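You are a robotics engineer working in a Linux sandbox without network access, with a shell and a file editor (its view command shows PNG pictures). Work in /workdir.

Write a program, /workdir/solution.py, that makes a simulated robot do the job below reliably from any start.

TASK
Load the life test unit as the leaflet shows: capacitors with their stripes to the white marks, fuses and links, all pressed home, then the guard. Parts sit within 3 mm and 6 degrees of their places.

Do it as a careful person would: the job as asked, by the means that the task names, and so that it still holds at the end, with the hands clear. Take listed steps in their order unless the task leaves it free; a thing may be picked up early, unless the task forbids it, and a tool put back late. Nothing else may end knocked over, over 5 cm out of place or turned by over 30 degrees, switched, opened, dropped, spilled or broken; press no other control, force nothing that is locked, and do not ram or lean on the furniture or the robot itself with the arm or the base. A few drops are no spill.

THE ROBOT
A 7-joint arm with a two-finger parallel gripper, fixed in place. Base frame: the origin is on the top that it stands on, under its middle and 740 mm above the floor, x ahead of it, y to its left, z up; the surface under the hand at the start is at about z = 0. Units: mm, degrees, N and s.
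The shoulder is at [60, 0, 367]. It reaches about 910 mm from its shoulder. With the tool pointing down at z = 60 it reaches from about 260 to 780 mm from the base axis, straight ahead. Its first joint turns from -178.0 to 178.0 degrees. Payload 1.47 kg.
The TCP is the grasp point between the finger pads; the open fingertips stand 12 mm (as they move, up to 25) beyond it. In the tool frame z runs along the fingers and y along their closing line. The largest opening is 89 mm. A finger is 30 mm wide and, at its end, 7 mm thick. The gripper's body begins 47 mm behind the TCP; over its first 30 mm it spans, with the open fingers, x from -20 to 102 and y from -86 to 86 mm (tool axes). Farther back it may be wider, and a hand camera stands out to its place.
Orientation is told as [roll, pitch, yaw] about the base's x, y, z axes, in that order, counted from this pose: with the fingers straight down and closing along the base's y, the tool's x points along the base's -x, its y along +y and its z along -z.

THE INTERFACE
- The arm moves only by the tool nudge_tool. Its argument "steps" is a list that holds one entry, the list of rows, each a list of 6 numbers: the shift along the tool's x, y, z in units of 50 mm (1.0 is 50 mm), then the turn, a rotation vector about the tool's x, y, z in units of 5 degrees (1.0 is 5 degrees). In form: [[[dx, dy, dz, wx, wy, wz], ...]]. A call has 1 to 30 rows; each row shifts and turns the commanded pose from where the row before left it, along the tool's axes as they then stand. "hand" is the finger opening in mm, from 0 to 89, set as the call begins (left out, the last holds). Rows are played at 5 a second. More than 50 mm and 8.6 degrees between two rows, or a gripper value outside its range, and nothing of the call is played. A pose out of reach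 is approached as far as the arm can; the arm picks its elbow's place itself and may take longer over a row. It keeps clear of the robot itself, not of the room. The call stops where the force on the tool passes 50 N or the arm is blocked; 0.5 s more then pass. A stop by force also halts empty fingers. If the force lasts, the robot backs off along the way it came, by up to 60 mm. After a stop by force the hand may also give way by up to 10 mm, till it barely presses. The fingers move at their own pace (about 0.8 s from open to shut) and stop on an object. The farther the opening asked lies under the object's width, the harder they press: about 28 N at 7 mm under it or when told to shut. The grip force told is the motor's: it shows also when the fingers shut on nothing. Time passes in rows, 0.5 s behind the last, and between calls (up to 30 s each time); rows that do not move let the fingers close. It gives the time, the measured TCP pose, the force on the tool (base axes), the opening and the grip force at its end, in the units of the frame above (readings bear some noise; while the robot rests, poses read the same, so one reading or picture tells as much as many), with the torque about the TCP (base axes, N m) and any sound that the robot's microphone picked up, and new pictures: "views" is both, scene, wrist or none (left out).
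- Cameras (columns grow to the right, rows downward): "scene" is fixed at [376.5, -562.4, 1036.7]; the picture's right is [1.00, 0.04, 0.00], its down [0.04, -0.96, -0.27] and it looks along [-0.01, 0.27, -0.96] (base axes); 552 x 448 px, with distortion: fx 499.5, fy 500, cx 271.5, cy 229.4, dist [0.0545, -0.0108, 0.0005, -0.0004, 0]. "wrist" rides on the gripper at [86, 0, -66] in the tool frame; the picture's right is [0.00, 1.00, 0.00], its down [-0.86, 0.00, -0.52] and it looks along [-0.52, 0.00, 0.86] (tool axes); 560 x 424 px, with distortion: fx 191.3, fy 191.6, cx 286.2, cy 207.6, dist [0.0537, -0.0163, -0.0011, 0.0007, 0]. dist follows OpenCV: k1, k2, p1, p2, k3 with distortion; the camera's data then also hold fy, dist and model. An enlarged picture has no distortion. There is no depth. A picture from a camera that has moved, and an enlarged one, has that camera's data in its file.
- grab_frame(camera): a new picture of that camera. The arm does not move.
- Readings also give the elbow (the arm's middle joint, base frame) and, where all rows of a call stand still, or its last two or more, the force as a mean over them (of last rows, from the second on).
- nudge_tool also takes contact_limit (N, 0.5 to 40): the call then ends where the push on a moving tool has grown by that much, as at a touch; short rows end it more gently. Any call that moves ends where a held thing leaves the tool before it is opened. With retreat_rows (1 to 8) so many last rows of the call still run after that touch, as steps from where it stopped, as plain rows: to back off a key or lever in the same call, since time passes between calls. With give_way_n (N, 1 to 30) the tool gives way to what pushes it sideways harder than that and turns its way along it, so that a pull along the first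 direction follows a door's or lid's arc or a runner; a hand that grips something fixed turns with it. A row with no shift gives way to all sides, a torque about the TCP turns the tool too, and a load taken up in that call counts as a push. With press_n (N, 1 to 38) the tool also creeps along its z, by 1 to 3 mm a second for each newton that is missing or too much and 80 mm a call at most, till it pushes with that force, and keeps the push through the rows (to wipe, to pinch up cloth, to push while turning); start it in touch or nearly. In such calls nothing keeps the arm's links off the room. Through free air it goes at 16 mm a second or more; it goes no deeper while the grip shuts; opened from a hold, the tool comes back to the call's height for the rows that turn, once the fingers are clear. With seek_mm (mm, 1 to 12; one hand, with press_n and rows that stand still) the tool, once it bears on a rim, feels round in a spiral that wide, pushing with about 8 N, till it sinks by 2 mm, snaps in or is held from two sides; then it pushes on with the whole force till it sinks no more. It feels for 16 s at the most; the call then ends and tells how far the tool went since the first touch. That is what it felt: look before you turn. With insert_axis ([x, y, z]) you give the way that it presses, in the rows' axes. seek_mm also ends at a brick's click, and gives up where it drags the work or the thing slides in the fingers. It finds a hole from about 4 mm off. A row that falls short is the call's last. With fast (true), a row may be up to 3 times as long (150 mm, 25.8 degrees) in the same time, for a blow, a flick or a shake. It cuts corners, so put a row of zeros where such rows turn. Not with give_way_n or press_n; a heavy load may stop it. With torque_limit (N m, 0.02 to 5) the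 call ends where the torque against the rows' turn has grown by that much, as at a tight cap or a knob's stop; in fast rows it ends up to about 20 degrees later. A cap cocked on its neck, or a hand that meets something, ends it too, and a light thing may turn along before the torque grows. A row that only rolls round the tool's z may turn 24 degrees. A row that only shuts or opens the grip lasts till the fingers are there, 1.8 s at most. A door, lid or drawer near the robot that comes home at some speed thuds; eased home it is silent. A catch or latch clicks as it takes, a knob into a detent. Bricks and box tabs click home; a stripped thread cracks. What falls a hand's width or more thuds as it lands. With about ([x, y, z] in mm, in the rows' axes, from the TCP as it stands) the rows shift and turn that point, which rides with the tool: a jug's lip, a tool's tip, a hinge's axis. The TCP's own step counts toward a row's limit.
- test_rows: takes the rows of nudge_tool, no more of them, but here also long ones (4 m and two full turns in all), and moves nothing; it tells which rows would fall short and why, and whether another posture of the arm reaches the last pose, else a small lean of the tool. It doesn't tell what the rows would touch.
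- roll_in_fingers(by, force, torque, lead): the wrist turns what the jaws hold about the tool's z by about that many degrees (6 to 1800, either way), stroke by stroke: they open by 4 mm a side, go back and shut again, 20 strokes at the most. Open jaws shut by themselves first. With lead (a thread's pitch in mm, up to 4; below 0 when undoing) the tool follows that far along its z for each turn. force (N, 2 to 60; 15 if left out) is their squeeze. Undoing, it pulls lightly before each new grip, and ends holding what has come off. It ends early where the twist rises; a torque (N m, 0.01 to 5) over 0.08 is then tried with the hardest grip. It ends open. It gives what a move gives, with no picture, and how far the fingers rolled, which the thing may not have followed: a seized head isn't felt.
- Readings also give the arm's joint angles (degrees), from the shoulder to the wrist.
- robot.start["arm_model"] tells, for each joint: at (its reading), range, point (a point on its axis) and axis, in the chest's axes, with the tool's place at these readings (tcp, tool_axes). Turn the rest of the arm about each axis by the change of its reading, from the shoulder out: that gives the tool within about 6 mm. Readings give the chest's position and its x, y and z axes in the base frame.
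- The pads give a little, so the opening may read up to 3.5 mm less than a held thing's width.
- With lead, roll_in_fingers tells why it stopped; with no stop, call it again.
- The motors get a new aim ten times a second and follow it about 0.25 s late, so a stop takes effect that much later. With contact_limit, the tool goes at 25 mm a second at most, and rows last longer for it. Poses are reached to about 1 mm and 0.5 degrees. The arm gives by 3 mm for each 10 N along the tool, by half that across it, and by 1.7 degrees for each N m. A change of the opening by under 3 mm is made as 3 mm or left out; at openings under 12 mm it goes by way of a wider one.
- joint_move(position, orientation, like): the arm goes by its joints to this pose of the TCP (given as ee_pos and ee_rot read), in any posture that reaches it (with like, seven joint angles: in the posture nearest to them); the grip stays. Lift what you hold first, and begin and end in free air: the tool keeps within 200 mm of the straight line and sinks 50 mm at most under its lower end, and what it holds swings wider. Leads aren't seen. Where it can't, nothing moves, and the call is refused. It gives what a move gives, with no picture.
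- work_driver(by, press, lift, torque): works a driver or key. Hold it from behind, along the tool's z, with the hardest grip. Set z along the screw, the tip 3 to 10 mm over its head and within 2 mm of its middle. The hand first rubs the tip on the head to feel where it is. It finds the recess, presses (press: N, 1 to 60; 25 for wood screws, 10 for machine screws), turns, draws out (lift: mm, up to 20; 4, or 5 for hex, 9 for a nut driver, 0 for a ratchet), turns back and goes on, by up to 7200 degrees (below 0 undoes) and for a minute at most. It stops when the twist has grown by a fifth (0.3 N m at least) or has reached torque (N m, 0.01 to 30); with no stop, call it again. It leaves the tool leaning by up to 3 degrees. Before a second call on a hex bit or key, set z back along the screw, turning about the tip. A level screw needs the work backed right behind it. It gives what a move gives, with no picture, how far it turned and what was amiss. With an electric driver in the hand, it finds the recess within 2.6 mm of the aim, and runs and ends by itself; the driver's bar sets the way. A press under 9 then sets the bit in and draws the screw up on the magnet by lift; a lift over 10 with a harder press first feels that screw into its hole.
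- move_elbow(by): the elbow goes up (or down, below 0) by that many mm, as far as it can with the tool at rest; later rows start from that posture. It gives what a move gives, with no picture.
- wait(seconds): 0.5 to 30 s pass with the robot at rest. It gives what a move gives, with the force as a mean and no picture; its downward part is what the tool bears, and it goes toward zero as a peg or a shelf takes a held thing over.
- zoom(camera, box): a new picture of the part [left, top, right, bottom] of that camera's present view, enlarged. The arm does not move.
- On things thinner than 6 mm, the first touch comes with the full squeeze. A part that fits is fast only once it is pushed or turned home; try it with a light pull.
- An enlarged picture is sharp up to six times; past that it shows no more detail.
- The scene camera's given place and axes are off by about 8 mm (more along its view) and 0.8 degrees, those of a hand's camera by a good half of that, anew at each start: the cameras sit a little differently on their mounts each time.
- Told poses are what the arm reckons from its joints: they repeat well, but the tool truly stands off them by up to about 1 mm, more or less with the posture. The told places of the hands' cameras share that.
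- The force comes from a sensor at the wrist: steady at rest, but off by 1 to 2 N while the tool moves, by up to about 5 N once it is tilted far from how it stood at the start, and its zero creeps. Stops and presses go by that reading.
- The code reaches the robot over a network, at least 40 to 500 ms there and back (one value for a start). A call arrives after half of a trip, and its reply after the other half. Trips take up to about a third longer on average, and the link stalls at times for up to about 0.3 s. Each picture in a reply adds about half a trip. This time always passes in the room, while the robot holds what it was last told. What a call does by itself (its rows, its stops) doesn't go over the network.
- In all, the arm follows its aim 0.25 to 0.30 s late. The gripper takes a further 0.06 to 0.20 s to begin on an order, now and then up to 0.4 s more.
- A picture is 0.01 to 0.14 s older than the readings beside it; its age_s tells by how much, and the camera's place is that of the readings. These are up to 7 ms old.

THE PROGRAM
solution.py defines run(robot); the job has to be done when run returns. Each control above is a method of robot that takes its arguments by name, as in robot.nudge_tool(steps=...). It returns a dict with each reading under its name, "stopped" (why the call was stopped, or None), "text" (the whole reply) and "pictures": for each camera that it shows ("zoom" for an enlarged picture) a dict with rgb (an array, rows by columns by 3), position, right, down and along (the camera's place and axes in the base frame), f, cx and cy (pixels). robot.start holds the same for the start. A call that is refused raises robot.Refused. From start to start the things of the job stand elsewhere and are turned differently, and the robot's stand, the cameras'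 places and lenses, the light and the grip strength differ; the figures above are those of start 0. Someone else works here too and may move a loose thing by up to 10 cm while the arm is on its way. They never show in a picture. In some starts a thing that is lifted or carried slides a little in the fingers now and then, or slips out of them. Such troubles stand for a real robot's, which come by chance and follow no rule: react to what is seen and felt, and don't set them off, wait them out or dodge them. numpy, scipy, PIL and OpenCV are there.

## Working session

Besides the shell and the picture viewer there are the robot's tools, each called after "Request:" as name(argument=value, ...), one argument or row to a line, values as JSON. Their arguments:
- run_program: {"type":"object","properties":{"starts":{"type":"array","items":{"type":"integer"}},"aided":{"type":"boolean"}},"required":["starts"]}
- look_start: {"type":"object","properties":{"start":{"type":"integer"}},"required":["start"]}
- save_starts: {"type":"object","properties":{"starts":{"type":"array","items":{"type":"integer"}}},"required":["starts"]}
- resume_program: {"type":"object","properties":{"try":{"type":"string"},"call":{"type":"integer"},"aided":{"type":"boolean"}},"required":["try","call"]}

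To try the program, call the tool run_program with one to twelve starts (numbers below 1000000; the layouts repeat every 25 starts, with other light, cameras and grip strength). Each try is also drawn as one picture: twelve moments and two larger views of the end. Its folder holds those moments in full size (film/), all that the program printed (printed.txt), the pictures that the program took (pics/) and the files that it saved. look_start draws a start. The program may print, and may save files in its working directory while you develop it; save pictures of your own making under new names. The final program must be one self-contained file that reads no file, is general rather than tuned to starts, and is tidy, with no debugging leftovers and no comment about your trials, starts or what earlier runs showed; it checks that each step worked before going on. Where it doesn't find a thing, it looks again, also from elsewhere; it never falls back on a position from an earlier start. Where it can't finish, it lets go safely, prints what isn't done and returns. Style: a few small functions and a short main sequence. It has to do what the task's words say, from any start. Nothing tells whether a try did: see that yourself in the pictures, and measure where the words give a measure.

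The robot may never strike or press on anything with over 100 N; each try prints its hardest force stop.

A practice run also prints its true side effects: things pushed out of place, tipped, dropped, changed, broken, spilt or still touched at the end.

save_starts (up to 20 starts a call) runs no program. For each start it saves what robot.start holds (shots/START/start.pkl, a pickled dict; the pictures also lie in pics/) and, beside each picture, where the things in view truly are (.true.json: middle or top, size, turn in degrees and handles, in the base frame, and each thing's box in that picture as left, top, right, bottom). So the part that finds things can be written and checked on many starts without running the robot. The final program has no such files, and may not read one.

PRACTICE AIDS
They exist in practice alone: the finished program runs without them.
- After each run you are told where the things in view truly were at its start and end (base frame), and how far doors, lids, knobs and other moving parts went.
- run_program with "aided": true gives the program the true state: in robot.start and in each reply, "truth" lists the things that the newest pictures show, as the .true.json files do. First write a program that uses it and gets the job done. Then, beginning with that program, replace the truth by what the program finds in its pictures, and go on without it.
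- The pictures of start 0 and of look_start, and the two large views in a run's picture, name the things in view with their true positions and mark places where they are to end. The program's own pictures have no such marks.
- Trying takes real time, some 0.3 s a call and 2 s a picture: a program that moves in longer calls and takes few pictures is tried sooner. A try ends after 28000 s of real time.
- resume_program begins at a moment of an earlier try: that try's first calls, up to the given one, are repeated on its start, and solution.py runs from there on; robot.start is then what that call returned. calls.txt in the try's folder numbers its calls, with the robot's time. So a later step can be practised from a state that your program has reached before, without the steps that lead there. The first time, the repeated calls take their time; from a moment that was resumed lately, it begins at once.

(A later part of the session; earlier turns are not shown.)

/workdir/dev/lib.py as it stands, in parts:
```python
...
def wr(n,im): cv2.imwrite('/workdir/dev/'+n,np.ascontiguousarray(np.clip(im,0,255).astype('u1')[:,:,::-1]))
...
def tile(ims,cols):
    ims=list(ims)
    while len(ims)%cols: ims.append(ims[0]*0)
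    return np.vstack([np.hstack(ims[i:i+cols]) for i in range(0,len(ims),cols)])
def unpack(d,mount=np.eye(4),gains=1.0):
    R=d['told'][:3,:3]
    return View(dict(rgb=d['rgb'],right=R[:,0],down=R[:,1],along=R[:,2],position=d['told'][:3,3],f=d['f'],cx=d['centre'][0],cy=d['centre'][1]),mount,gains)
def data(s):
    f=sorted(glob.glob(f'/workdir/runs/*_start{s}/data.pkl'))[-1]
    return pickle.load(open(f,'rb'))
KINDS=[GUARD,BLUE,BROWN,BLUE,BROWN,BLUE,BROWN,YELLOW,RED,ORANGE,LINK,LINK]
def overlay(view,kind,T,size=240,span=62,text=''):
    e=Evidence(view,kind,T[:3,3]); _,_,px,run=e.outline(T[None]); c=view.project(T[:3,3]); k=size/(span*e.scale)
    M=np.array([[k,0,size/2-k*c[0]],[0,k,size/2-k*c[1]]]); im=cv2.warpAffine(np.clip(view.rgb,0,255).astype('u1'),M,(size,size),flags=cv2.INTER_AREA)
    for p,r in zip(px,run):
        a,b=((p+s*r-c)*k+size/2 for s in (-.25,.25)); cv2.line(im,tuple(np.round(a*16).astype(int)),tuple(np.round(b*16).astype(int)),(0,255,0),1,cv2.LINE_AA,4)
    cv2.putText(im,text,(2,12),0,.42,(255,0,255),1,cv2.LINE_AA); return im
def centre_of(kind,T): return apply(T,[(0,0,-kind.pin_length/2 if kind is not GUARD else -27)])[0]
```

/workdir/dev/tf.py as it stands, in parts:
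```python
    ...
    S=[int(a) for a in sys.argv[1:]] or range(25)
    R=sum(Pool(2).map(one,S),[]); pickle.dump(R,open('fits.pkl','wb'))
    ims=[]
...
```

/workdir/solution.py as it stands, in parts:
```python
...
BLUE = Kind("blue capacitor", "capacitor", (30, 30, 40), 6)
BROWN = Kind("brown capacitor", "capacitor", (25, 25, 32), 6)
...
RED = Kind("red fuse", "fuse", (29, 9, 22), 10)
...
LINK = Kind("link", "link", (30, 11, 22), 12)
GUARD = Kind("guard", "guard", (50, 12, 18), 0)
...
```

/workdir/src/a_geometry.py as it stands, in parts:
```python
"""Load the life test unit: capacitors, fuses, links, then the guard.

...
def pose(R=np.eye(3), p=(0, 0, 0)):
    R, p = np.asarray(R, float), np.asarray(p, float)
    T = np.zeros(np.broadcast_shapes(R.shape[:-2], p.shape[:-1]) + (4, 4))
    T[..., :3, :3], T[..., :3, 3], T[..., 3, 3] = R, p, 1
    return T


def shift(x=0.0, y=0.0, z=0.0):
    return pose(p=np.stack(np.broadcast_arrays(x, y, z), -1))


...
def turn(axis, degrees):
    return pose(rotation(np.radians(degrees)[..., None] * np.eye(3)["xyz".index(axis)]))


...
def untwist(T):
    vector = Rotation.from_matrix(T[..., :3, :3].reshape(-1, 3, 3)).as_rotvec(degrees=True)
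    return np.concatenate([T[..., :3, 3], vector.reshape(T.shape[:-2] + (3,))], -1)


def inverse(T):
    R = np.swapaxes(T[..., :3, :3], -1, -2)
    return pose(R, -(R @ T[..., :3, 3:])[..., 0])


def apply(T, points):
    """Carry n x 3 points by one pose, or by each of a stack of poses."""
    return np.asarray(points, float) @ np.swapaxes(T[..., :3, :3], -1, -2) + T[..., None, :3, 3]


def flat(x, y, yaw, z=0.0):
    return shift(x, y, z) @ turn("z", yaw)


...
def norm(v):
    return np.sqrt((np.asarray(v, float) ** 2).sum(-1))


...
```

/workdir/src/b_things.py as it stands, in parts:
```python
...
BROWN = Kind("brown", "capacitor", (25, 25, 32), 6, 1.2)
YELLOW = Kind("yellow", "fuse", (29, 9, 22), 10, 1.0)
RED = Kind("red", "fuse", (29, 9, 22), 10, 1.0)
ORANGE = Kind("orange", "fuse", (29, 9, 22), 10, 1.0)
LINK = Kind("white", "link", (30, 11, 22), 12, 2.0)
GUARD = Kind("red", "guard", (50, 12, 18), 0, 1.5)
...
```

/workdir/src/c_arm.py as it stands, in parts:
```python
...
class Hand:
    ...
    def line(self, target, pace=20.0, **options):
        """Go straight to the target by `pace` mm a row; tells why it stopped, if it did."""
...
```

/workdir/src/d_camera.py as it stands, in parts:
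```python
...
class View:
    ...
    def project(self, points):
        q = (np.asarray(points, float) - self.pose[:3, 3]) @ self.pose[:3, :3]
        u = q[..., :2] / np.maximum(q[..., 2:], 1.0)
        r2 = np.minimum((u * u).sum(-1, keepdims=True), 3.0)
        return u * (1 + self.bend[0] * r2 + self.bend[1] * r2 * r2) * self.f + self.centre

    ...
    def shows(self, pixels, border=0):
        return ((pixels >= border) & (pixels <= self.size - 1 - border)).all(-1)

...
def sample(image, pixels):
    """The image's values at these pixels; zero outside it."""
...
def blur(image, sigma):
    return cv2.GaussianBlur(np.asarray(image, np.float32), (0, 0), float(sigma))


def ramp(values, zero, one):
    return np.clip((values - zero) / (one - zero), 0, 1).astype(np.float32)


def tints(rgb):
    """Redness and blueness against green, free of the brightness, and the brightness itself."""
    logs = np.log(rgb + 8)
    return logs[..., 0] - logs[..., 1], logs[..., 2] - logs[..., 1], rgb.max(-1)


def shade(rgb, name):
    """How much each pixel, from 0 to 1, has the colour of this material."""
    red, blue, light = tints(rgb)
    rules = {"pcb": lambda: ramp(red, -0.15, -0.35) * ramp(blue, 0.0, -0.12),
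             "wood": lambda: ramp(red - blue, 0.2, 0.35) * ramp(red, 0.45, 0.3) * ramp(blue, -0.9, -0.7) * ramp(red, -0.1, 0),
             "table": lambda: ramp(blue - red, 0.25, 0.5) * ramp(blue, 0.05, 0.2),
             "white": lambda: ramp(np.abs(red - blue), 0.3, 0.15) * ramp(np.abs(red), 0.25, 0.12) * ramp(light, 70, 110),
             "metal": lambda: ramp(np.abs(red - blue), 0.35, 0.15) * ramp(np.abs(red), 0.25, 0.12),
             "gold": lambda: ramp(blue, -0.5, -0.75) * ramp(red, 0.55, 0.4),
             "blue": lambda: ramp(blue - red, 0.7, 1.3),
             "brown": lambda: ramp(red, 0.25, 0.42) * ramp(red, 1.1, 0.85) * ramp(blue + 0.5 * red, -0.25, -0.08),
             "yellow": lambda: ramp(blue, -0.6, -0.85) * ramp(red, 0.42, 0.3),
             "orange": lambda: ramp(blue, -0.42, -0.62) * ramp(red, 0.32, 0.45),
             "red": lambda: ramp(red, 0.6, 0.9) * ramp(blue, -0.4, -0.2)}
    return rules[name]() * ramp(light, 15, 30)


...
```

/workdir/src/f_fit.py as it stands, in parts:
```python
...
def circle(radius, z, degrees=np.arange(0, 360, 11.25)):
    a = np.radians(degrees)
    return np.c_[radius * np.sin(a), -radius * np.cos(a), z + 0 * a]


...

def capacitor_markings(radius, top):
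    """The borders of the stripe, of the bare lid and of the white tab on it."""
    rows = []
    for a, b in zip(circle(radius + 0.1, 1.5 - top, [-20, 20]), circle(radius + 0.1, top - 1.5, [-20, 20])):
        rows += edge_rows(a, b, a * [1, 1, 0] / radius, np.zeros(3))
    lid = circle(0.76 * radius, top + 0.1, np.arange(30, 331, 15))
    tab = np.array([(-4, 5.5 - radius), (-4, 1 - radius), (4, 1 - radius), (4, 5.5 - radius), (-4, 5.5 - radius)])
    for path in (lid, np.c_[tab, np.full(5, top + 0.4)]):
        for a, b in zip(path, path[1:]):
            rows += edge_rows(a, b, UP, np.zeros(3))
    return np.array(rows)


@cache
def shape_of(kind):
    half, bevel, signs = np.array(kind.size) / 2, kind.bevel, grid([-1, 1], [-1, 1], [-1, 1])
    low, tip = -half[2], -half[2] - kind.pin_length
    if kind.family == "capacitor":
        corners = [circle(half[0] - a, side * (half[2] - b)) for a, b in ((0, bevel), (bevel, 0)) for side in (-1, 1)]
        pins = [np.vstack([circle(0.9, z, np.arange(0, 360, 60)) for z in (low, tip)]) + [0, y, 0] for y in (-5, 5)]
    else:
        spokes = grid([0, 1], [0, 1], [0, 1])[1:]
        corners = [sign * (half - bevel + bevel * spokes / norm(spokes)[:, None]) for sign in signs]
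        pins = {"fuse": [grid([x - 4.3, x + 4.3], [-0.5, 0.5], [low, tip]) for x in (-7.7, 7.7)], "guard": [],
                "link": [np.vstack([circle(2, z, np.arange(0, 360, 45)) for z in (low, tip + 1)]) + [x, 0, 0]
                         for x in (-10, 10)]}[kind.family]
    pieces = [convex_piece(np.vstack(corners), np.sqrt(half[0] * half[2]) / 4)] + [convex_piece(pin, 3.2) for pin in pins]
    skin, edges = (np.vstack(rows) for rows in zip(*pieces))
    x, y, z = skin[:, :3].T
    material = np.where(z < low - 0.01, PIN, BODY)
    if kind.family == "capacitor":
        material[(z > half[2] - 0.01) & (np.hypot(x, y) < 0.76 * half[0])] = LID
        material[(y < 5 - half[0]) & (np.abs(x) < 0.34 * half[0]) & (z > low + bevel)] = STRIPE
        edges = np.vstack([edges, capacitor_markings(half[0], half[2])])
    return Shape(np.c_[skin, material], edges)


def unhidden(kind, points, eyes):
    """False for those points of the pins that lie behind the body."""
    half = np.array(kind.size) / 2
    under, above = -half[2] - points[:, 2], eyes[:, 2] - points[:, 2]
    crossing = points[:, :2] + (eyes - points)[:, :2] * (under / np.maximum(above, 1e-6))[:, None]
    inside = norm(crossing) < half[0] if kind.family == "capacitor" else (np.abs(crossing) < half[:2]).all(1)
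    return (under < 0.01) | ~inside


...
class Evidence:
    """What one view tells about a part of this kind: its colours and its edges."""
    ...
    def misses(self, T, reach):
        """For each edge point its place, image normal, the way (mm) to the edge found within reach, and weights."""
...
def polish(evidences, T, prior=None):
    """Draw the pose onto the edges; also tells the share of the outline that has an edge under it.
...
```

View /workdir/dev/a.png

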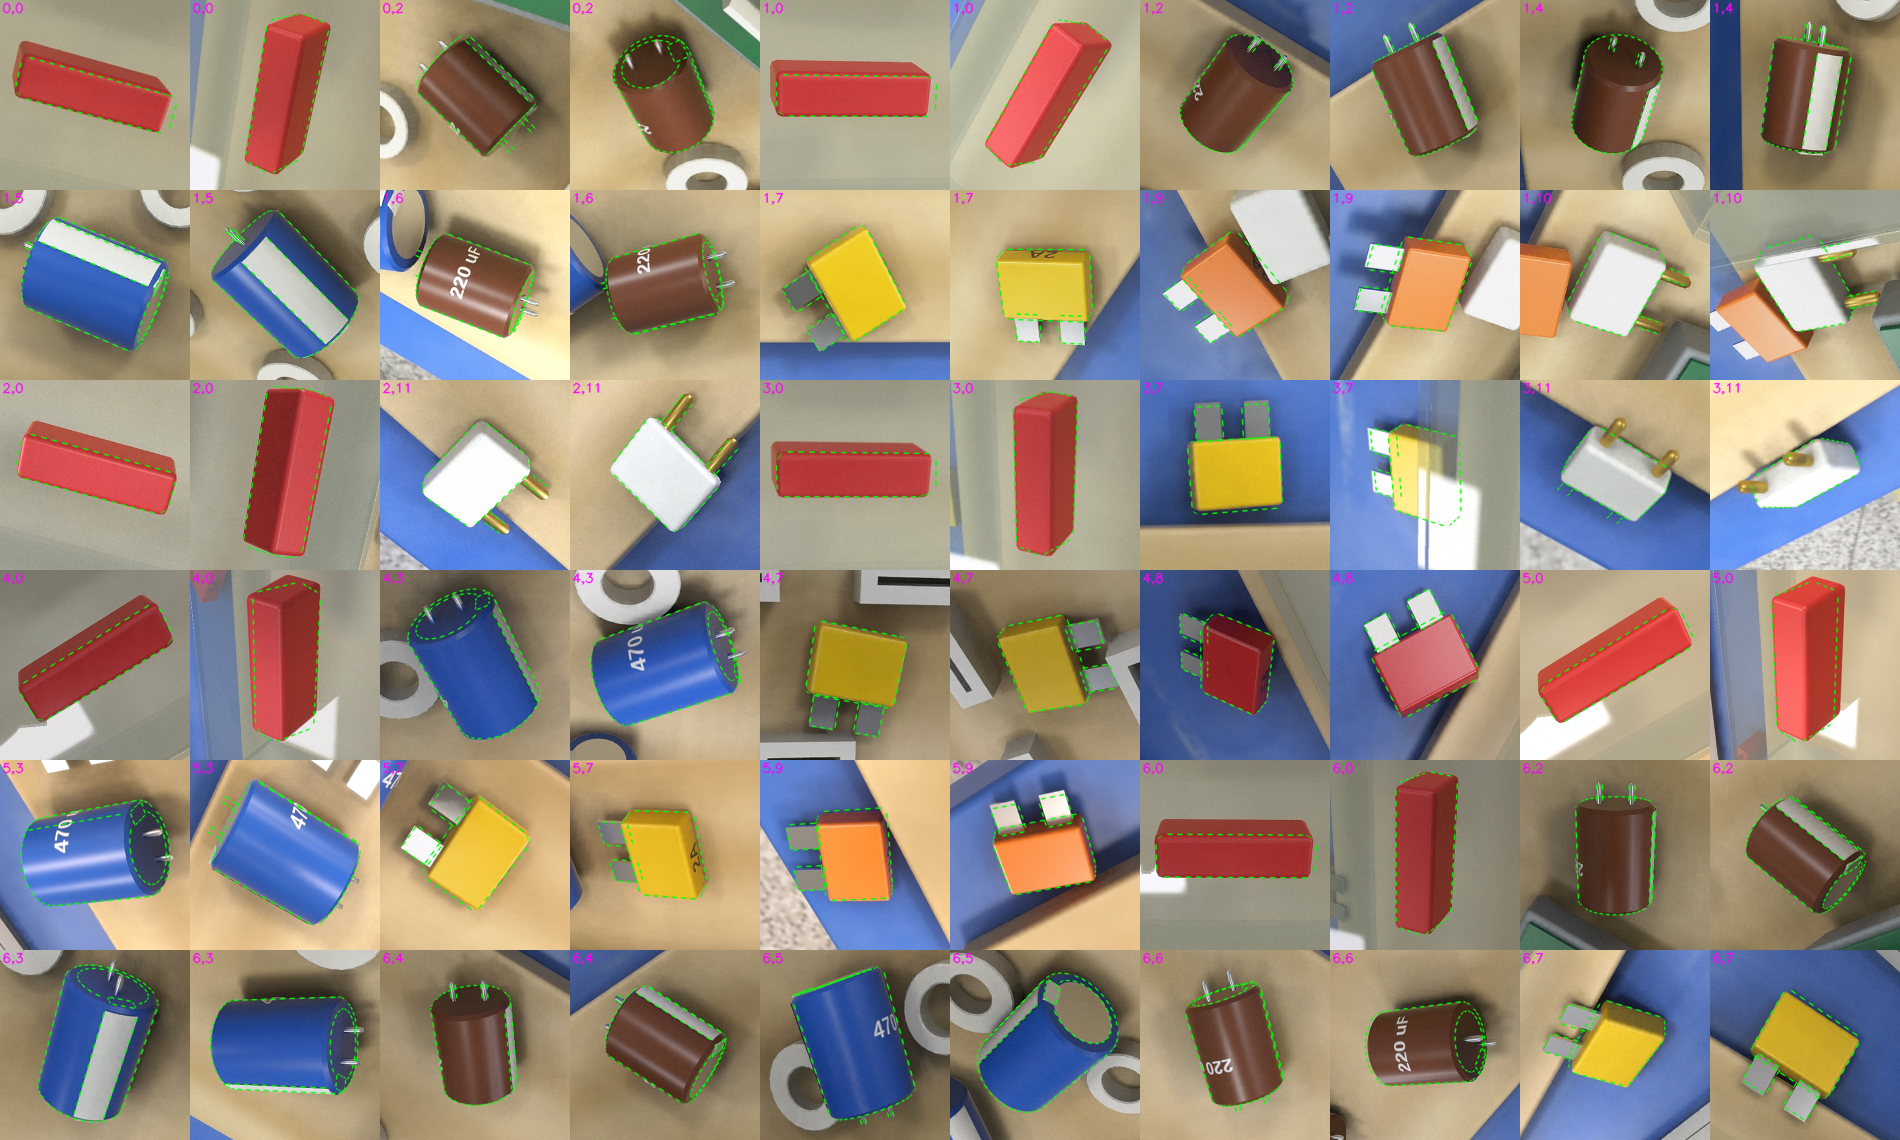

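```bash
cd /workdir/dev; export OMP_NUM_THREADS=1 OPENBLAS_NUM_THREADS=1; cat >> lib.py <<'E'
def scatter(sets,xr,yr,size=(900,640),step=(.2,.2)):
    im=np.full((size[1],size[0],3),255,'u1'); X=lambda x:((np.asarray(x)-xr[0])/(xr[1]-xr[0])*size[0]).astype(int); Y=lambda y:((yr[1]-np.asarray(y))/(yr[1]-yr[0])*size[1]).astype(int)
    for x in np.arange(np.ceil(xr[0]/step[0]),xr[1]/step[0])*step[0]: cv2.line(im,(int(X(x)),0),(int(X(x)),size[1]),(220,)*3); cv2.putText(im,f'{x:.1f}',(int(X(x)),size[1]-3),0,.4,(0,0,0))
    for y in np.arange(np.ceil(yr[0]/step[1]),yr[1]/step[1])*step[1]: cv2.line(im,(0,int(Y(y))),(size[0],int(Y(y))),(220,)*3); cv2.putText(im,f'{y:.1f}',(0,int(Y(y))),0,.4,(0,0,0))
    for x,y,c in sets:
        for a,b in zip(X(x),Y(y)): cv2.rectangle(im,(int(a),int(b)),(int(a)+1,int(b)+1),c,-1)
    return im
E
cat > t.py <<'E'
from lib import *
R=pickle.load(open('fits.pkl','rb'))
S={}
for s in range(25):
    d=data(s); rs=[r for r in R if r['s']==s and r['i']]
    m=np.median([r['e'] for r in rs],0)
    print(s,m.round(1),d['unit'][2,3].round(1),untwist(d['mount']).round(1),[r['i'] for r in rs if norm(r['e']-m)>2 or abs(r['dt'])>3])
    for r in rs:
        k=KINDS[r['i']]; sk=shape_of(k).skin; T=r['T']
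        if norm(r['e']-m)>2 or abs(r['dt'])>3:
            T=T@turn('y',180)
            if k.family!='capacitor' or norm(centre_of(k,T)-r['t']['centre']-m)>2: continue
            sk=sk[sk[:,5]<-.9*norm(sk[:,3:6])]
        for v in d['close'][r['i']][1]:
            v=unpack(v,d['mount'],d['gains']); eye=apply(inverse(T),[v.pose[:3,3]])
            c=((eye-sk[:,:3])*sk[:,3:6]).sum(1)/norm(eye)/norm(sk[:,3:6])
            ok=(c>.35)&unhidden(k,sk[:,:3],np.repeat(eye,len(sk),0))
            col=sample(blur(v.rgb,1.2),v.project(apply(T,sk[:,:3])))
            end=(sk[:,5]<-.9*norm(sk[:,3:6]))&(k.family=='capacitor')
            for mat in range(4):
                key=k.colour if mat==0 else ['', 'stripe','lid',k.family+'pin'][mat]
                S.setdefault(key,[]).append(col[ok&(sk[:,6]==mat)&~end])
            S.setdefault(k.colour+'end',[]).append(col[ok&(sk[:,6]==0)&end])
            ring=apply(shift(*T[:3,3]),np.vstack([circle(rr,-8) for rr in (27,33)])); px=v.project(ring)
            S.setdefault('bg',[]).append(sample(blur(v.rgb,1.2),px[v.shows(px)]))
S={k:np.vstack(v) for k,v in S.items() if len(np.vstack(v))}
pickle.dump(S,open('cols.pkl','wb'))
C=dict(bg=(0,0,0),blue=(0,0,255),brown=(150,70,20),yellow=(210,210,0),red=(255,0,0),orange=(255,140,0),white=(0,200,200),blueend=(255,0,255),brownend=(0,200,0),stripe=(255,0,255),lid=(0,160,0),fusepin=(120,120,120),linkpin=(220,170,0))
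T={k:tints(S[k][np.random.permutation(len(S[k]))[:(5000 if k=='bg' else 1500)]]) for k in C}
a=scatter([(T[k][0],T[k][1],C[k]) for k in list(C)[:9]],(-1.3,1.5),(-2,1.1))
b=scatter([(T[k][0],T[k][1],C[k]) for k in ['bg','lid','fusepin','linkpin','white']],(-.5,.6),(-1.2,.5),step=(.1,.1))
c=scatter([(T[k][0],T[k][2],C[k]) for k in ['bg','brown','brownend','orange','red']],(-.1,1.5),(0,260),step=(.1,20))
e=scatter([(T[k][1]-T[k][0],T[k][2],C[k]) for k in ['bg','blue','blueend','white','lid']],(-.8,2.2),(0,260),step=(.2,20))
wr('a.png',tile([a,b,c,e],2))
E
python t.py
```

```text
0 [-0.   0.4 -1.2] 0.1 [-1.3 -6.1 -7.6 -0.1  0.1 -0. ] [2]
1 [ 0.7 -0.2 -2.1] -0.1 [-1.  -3.1 -4.7  0.3  0.5 -0.3] [6, 9]
2 [-0.3  0.2 -1.8] -0.0 [-4.1 -1.1 -0.2 -0.1  0.1  0.1] [11]
3 [-0.5 -0.5 -1.4] 0.4 [-0.   0.5  0.4  0.3  0.3  0.4] [11]
4 [-0.3  1.1 -1.5] 0.5 [ 0.7  0.9 -6.5 -0.3 -0.3  0.6] [3, 7]
5 [-0.1  0.2 -1. ] 0.8 [ 2.3 -2.2 -0.2 -0.4 -0.3 -0.2] [3, 7, 9]
6 [ 0.4 -0.3 -2.5] -1.3 [-4.4 -2.7  0.8  0.2  0.1  0.1] [3, 6, 8, 10, 11]
7 [ 0.3  0.6 -1.8] -0.1 [-1.2  2.6  6.5  0.   0.3 -0.2] [1]
8 [ 0.2  0.  -1.3] 0.4 [-0.4 -2.1 -7.5  0.6 -0.2  0.4] [1, 11]
9 [-0.5  0.2 -1.3] -0.0 [-1.2 -2.6  9.   0.  -0.1 -0.2] [3, 9, 10]
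10 [-0.4 -0.5 -0.9] 0.5 [ 1.1  0.7 -3.2  0.4 -0.5  0.5] [3, 9, 10]
11 [ 0.3 -0.1 -1.8] 0.2 [ 2.  -1.8  4.8 -0.1 -0.1 -0.1] [9, 11]
12 [-0.5 -0.2 -1.9] -0.5 [-4.5 -1.6 -0.9 -0.  -0.2  0.2] [3, 8, 9]
13 [ 0.4  0.8 -0.7] 1.2 [-2.   2.4  7.7 -0.6  0.5 -0.3] [3, 5]
14 [-0.2  0.3 -1.1] 0.4 [-1.7 -3.9  3.4 -0.4  0.1 -0.1] [3, 4]
15 [-0.1 -0.3 -1.3] 0.5 [-0.4  4.5  6.4 -0.2  0.4  0.4] [1, 4, 5]
16 [-0.1 -0.5 -1.7] -1.8 [-3.  -2.1 -1.2 -0.1  0.3  0.5] []
17 [ 0.   0.1 -2.2] -0.1 [-0.9  0.8 -2.1  0.5 -0.  -0.3] [4, 5, 7, 9]
18 [-0.8 -0.8 -1.3] 0.2 [-3.4  5.3  3.9  0.2 -0.4 -0.1] [1, 6, 10]
19 [ 0.8  0.4 -2.4] -0.9 [ 2.3 -1.2 -2.6 -1.   0.4  0.8] [9, 10]
20 [-0.3 -0.1 -1. ] 0.7 [ 2.2 -0.3  4.  -0.1 -0.3  0.4] [2, 8]
21 [ 0.2  0.6 -1.4] 0.2 [ 2.8 -1.   0.6  0.6 -0.3 -0. ] [1, 6]
22 [ 0.1 -0.3 -1.4] 0.5 [ 2.5 -4.1  2.2  0.1  0.5  0.2] [1]
23 [ 0.  -0.3 -0.8] 1.0 [ 0.3 -2.  -5.2  0.1  0.5 -0.7] [9]
24 [ 0.1 -0.1 -1.9] -0.2 [ 2.9 -0.3  1.4  0.   0.1 -0.2] [7]
```

View /workdir/dev/a.png

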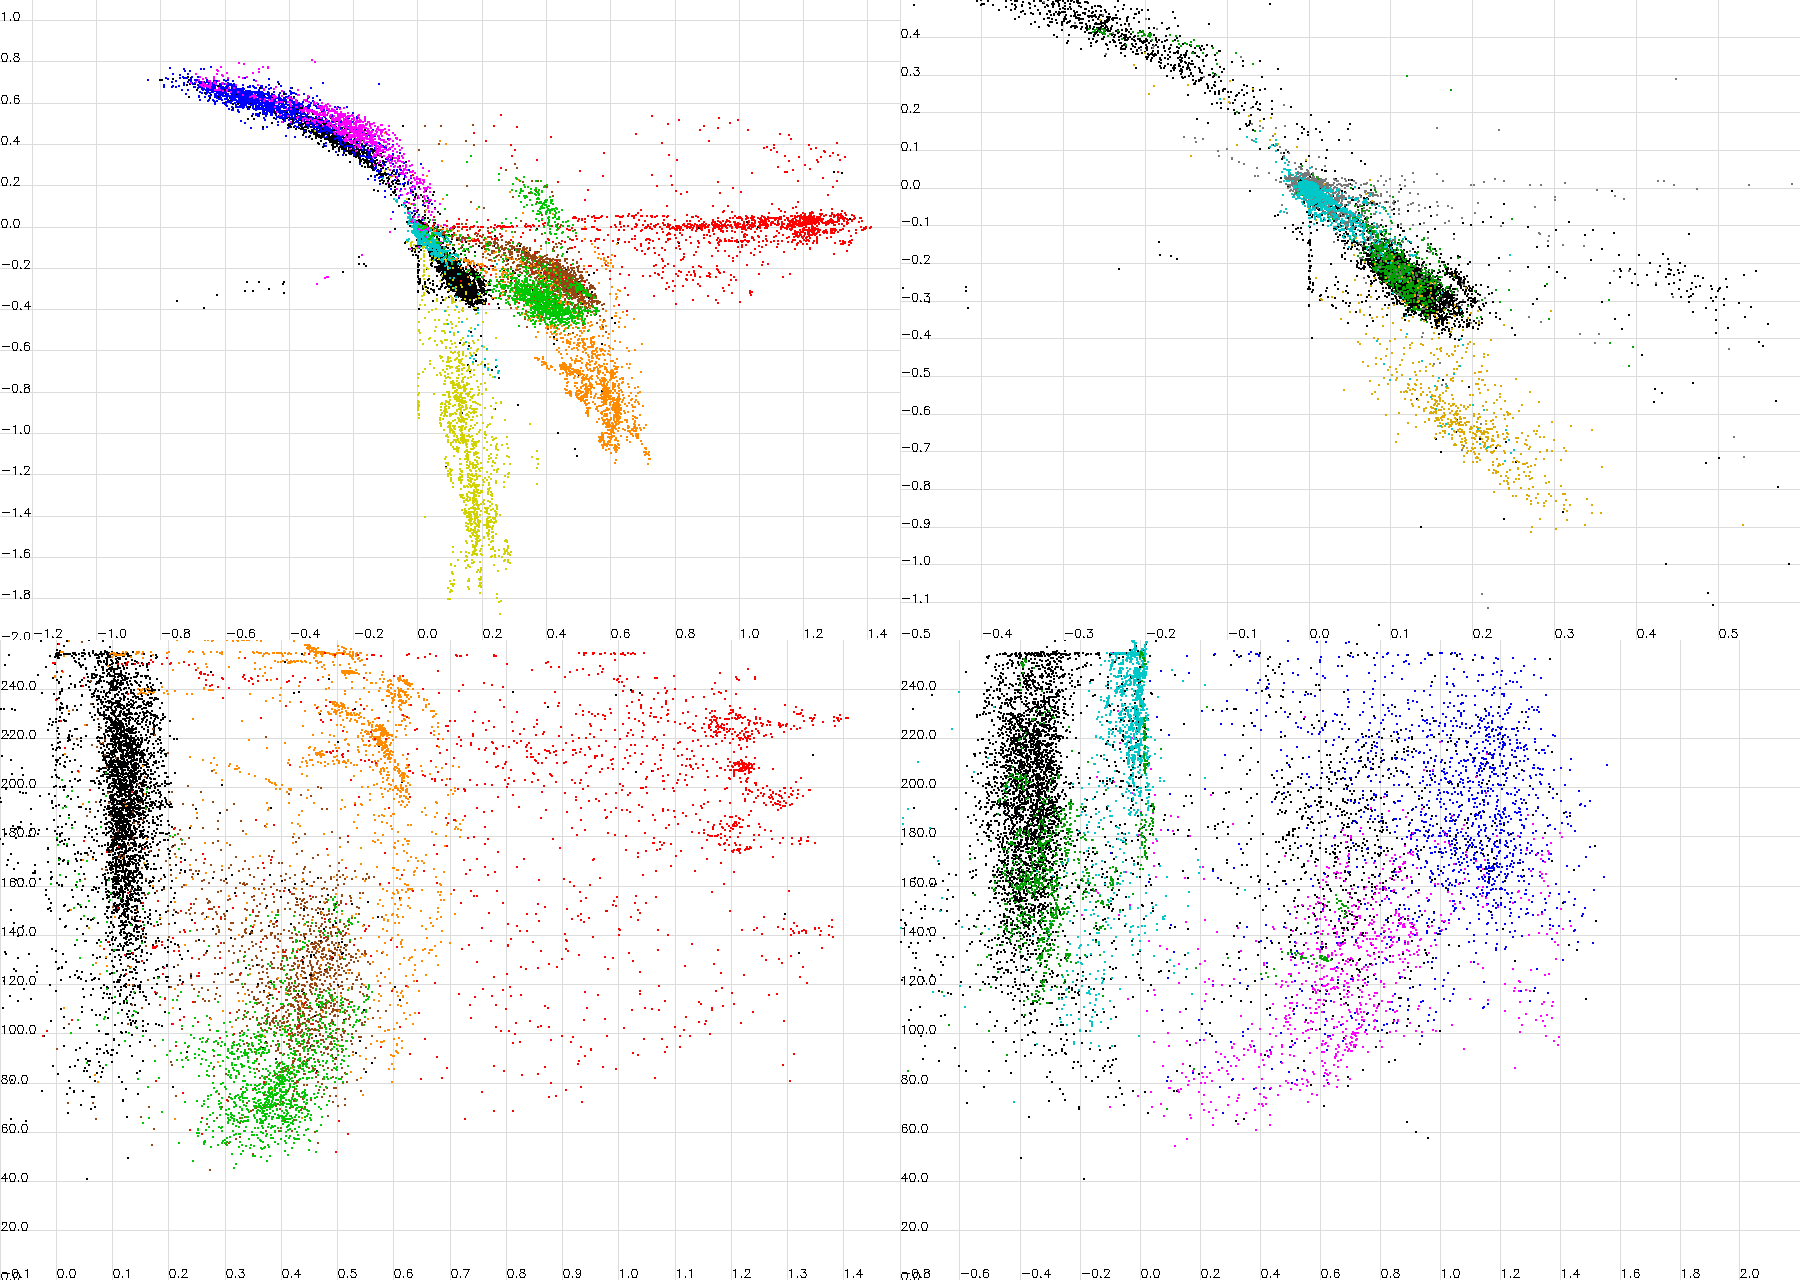

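```bash
cd /workdir; python - <<'E'
s=open('/workdir/src/d_camera.py').read()
a=s.index('             "white": lambda'); b=s.index('    return rules[name]()')
s=s[:a]+'''             "white": lambda: ramp(np.abs(red - blue), 0.3, 0.15) * ramp(np.abs(red), 0.25, 0.12) * ramp(light, 70, 110),
             "metal": lambda: ramp(np.abs(red - blue), 0.3, 0.12) * ramp(np.abs(red), 0.25, 0.12),
             "gold": lambda: ramp(blue, -0.35, -0.5) * ramp(red, 0.45, 0.33),
             "blue": lambda: (ramp(blue - red, 0, 0.3) * ramp(blue, 0, 0.12) + ramp(blue - red, 0.7, 1.2)) / 2,
             "brown": lambda: ramp(red, 0.19, 0.27) * ramp(red, 0.75, 0.6) * ramp(blue, -0.6, -0.45) * ramp(light, 220, 170),
             "yellow": lambda: ramp(blue, -0.36, -0.55) * ramp(red, 0.38, 0.28),
             "orange": lambda: ramp(red, 0.24, 0.36) * ramp(red, 0.9, 0.75) * ramp(light / 500 - blue, 0.62, 0.76),
             "red": lambda: ramp(red, 0.25, 0.6) * ramp(blue + 0.45 * red, -0.05, 0.1)}
'''+s[b:]
open('/workdir/src/d_camera.py','w').write(s)
E
cd dev; export OMP_NUM_THREADS=1 OPENBLAS_NUM_THREADS=1; cat > t.py <<'E'
from lib import *
from multiprocessing import Pool
cv2.setNumThreads(1)
R=pickle.load(open('fits.pkl','rb'))
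def job(a):
    kind,idx=a
    inst=[]
    for r in R:
        if r['i'] in idx and (r['i']==0 or (norm(r['e']-[0,0,-1.5])<1.6 and abs(r['dt'])<3)) and len(inst)<24:
            d=data(r['s']); T=r['T']
            if r['i']==0: T=flat(*r['t']['centre'][:2],r['t']['yaw'],74)
            inst.append([[Evidence(unpack(v,d['mount'],d['gains']),KINDS[r['i']],T[:3,3]) for v in d['close'][r['i']][1]],T,r['t']])
    def mk(p): return kind._replace(size=(p[0],p[0] if kind.family=='capacitor' else p[1],p[2]),pin_length=p[3],bevel=p[4])
    def cost(p,keep=False):
        k=mk(p); tot=0;E=[]
        for it in inst:
            ev,T,t=it
            for e in ev: e.kind,e.shape=k,shape_of(k)
            T,_=polish(ev,T)
            if keep: it[1]=T
            E.append(centre_of(k,T)-t['centre'])
            for e in ev:
                _,_,w,l,st=e.misses(T,.6); tot+=(l*st*np.exp(-.5*(w/.15)**2)).sum()/l.sum()
        return tot/len(inst)/2,np.median(E,0)
    p=np.array([*kind.size,kind.pin_length,kind.bevel],float); best=cost(p,True)[0]
    for step in (.8,.4,.2,.1):
        for rep in range(3):
            ch=False
            for j in range(5):
                if (j==1 and kind.family=='capacitor') or (j==3 and kind is GUARD): continue
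                for sg in (-1,1):
                    q=p.copy(); q[j]+=sg*step
                    if q[4]<.15: continue
                    c=cost(q)[0]
                    if c>best: best,p,ch=c,q,True; cost(p,True); break
            if not ch: break
    print(kind.colour,kind.family,p,best,cost(p)[1],flush=True)
Pool(2).map(job,[(BLUE,(1,3,5)),(BROWN,(2,4,6)),(RED,(7,8,9)),(LINK,(10,11)),(GUARD,(0,))],1)
E
time python t.py
```

```text
brown capacitor [25.1 25.  31.9  2.6  1.2] 0.6651096265498749 [-0.32 -0.61 -1.72]
blue capacitor [30.1 30.  39.8  2.5  1.2] 0.6322870756423881 [ 0.24 -0.26 -1.3 ]
red fuse [29.   8.2 21.9 10.1  1. ] 0.5090355594649271 [-0.01  0.08 -1.42]
white link [30.  11.8 22.   8.   2. ] 0.6537667998196007 [ 0.2   0.95 -1.59]
red guard [49.1 11.2 17.8 -2.9  2.3] 0.6862621786388461 [ 0.1   0.09 30.52]
real	1m2.749s
user	1m47.776s
sys	0m3.446s
```

```bash
cd /workdir; sed -i 's/"fuse", (29, 9, 22), 10, 1.0/"fuse", (29, 8.4, 22), 10, 1.0/; s/(30, 11, 22), 12, 2.0/(30, 11.4, 22), 12, 2.0/' src/b_things.py; cd dev; export OMP_NUM_THREADS=1 OPENBLAS_NUM_THREADS=1; cat > t.py <<'E'
from lib import *
R=pickle.load(open('fits.pkl','rb')); ims=[]
for s,i in [(0,0),(2,0),(0,10),(7,11),(0,8),(5,7)]:
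    r=[r for r in R if (r['s'],r['i'])==(s,i)][0]; d=data(s); k=KINDS[i]
    vs=[unpack(v,d['mount'],d['gains']) for v in d['close'][i][1]]
    T=r['T'] if i else flat(*r['t']['centre'][:2],r['t']['yaw'],74)
    ev=[Evidence(v,k,T[:3,3]) for v in vs]
    for _ in range(2): T,sup=polish(ev,T)
    print(s,i,T[:3,3],np.degrees(np.arccos(T[2,2])),r['t'],sup)
    ims+=[overlay(v,k,T,470,62 if i==0 else 48) for v in vs]
wr('a.png',tile(ims,4))
E
python t.py
```

```text
0 0 [ 646.24 -392.14   76.19] 6.918999100861781 {'name': 'clear guard', 'centre': [646.0, -391.0, 48.0], 'size': [190.0, 108.0, 72.0], 'yaw': -45.0, 'tilt': 0, 'foot_top_z': [12.0, 84.0]} [0.88 0.57]
2 0 [ 644.99 -391.05   75.09] 12.296066659583996 {'name': 'clear guard', 'centre': [646.0, -391.0, 48.0], 'size': [190.0, 108.0, 72.0], 'yaw': -45.0, 'tilt': 0, 'foot_top_z': [12.0, 84.0]} [0.97 0.57]
0 10 [ 452.   -146.03   16.51] 89.13502451177976 {'name': 'white link plug', 'centre': [452.0, -152.0, 18.0], 'size': [30.0, 11.0, 34.0], 'yaw': -175.0, 'tilt': 90, 'foot_top_z': [12.0, 23.0]} [0.85 0.95]
7 11 [603.45  41.56  16.76] 89.87626707715081 {'name': 'white link plug', 'centre': [599.0, 46.0, 18.0], 'size': [30.0, 11.0, 34.0], 'yaw': 41.0, 'tilt': 90, 'foot_top_z': [12.0, 23.0]} [0.85 0.96]
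0 8 [ 332.8  -440.8     7.14] 113.20122553488996 {'name': 'red plug-in fuse', 'centre': [336.0, -438.0, 10.0], 'size': [29.0, 9.0, 32.0], 'yaw': -47.0, 'tilt': 111, 'foot_top_z': [0.0, 20.0]} [0.66 0.76]
5 7 [481.66 221.74  14.95] 90.33530800682064 {'name': 'yellow plug-in fuse', 'centre': [477.0, 222.0, 17.0], 'size': [29.0, 9.0, 32.0], 'yaw': 87.0, 'tilt': 90, 'foot_top_z': [12.0, 21.0]} [0.56 0.68]
```

View /workdir/dev/a.png

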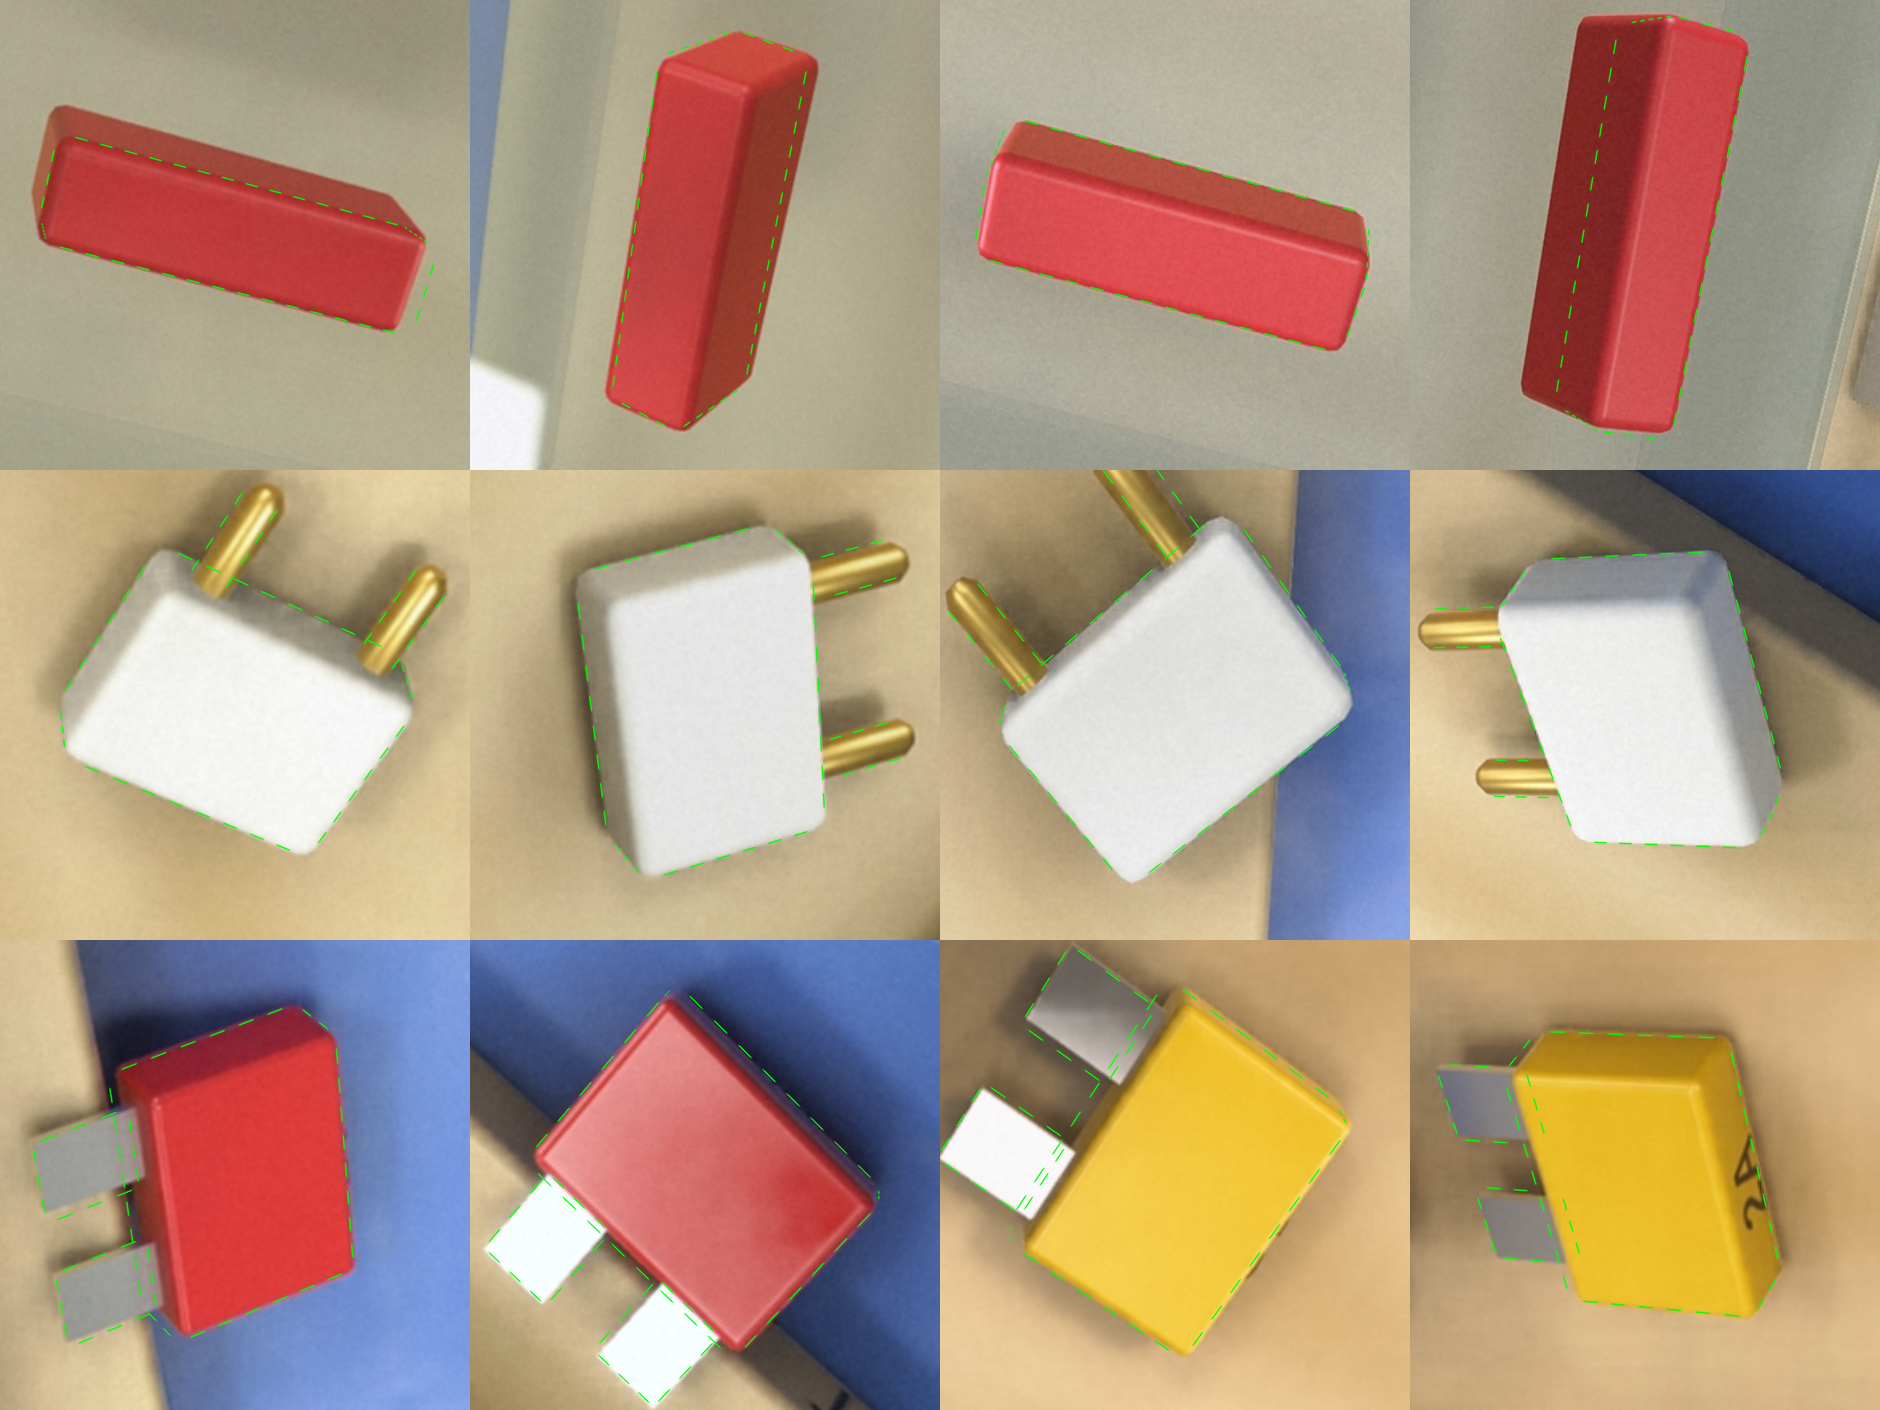

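```bash
cd /workdir/dev; export OMP_NUM_THREADS=1 OPENBLAS_NUM_THREADS=1; cat > t.py <<'E'
from lib import *
from multiprocessing import Pool
import lib
cv2.setNumThreads(1)
R=pickle.load(open('fits.pkl','rb'))
src=open('../src/f_fit.py').read(); src=src[src.index('def shape_of'):src.index('def unhidden')]
src=src.replace('def shape_of(kind)','def shape2(kind,a_,b_)').replace('x - 4.3, x + 4.3','x-b_,x+b_').replace('(-7.7, 7.7)','(-a_,a_)').replace('circle(2, z','circle(b_, z').replace('(-10, 10)','(-a_,a_)').replace('0.76 * half[0]','a_*half[0]').replace('capacitor_markings(half[0], half[2])','mark2(half[0],half[2],a_,b_)')
exec(src)
src=open('../src/f_fit.py').read(); src=src[src.index('def capacitor_markings'):src.index('@cache')]
exec(src.replace('def capacitor_markings(radius, top)','def mark2(radius,top,a_,b_)').replace('0.76','a_/10').replace('[-20, 20]','[-b_*4,b_*4]'))
def job(a):
    kind,idx,p=a; p=np.array(p,float)
    inst=[]
    for r in R:
        if r['i'] in idx and (r['i']==0 or (norm(r['e']-[0,0,-1.5])<1.6 and abs(r['dt'])<3)) and len(inst)<24:
            d=data(r['s']); T=r['T']
            if r['i']==0: T=flat(*r['t']['centre'][:2],r['t']['yaw'],83-p[2]/2)
            inst.append([[Evidence(unpack(v,d['mount'],d['gains']),KINDS[r['i']],T[:3,3]) for v in d['close'][r['i']][1]],T,r['t']])
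    def mk(p): return kind._replace(size=(p[0],p[0] if kind.family=='capacitor' else p[1],p[2]),pin_length=p[3],bevel=p[4])
    def cost(p,keep=False):
        k=mk(p); tot=0;E=[]; sh=shape2(k,*p[5:])
        for it in inst:
            ev,T,t=it
            for e in ev: e.kind,e.shape=k,sh
            T,_=polish(ev,T)
            if keep: it[1]=T
            E.append(np.r_[centre_of(k,T)-t['centre'],np.degrees(np.arccos(T[2,2]))-t['tilt']])
            for e in ev:
                _,_,w,l,st=e.misses(T,.6); tot+=(l*st*np.exp(-.5*(w/.15)**2)).sum()/l.sum()
        return tot/len(inst)/2,np.median(E,0),np.std(E,0)
    cost(p,True); best=cost(p,True)[0]
    for step in (.8,.4,.2,.1):
        for rep in range(4):
            ch=False
            for j in range(7):
                if (j==1 and kind.family=='capacitor') or (j==3 and kind.family!='fuse') or (j>4 and kind.family=='guard'): continue
                for sg in (-1,1):
                    q=p.copy(); q[j]+=sg*step
                    if q[4]<.15: continue
                    c=cost(q)[0]
                    if c>best: best,p,ch=c,q,True; cost(p,True); break
            if not ch: break
    print(kind.colour,kind.family,p,best,*cost(p)[1:],flush=True)
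Pool(2).map(job,[(BLUE,(1,3,5),(30,30,40,6,1.2,7.6,5)),(BROWN,(2,4,6),(25,25,32,6,1.2,7.6,5)),(RED,(7,8,9),(29,9,20,12,1,7.7,4.2)),(LINK,(10,11),(30,11.4,22,12,2,9.5,2)),(GUARD,(0,),(50,12,24,0,1.5,0,0))],1)
E
time python t.py
```

```text
brown capacitor [25.1 25.  31.9  6.   1.3  7.5  5.3] 0.6609704068648544 [-0.03  0.18 -1.65  0.46] [0.48 0.5  0.59 0.94]
blue capacitor [30.  30.  40.   6.   1.3  7.3  5.3] 0.6657739093539118 [-0.14  0.   -1.21  0.09] [0.52 0.46 0.52 0.62]
white link [30.1 11.3 22.1 12.   2.   9.5  1.9] 0.7649558321587709 [ 0.03  0.25 -1.54 -0.01] [0.52 0.54 0.49 0.77]
red fuse [28.8  8.8 20.8 11.1  1.   8.   4.1] 0.6829249429554367 [ 0.1   0.34 -1.35  0.48] [0.49 0.59 0.57 0.6 ]
red guard [49.5 12.9 23.   0.   1.3  0.   0. ] 0.8040619749430385 [-0.26  0.09 23.71  1.04] [0.37 0.63 0.71 1.22]
real	1m5.097s
user	1m55.977s
sys	0m3.117s
```

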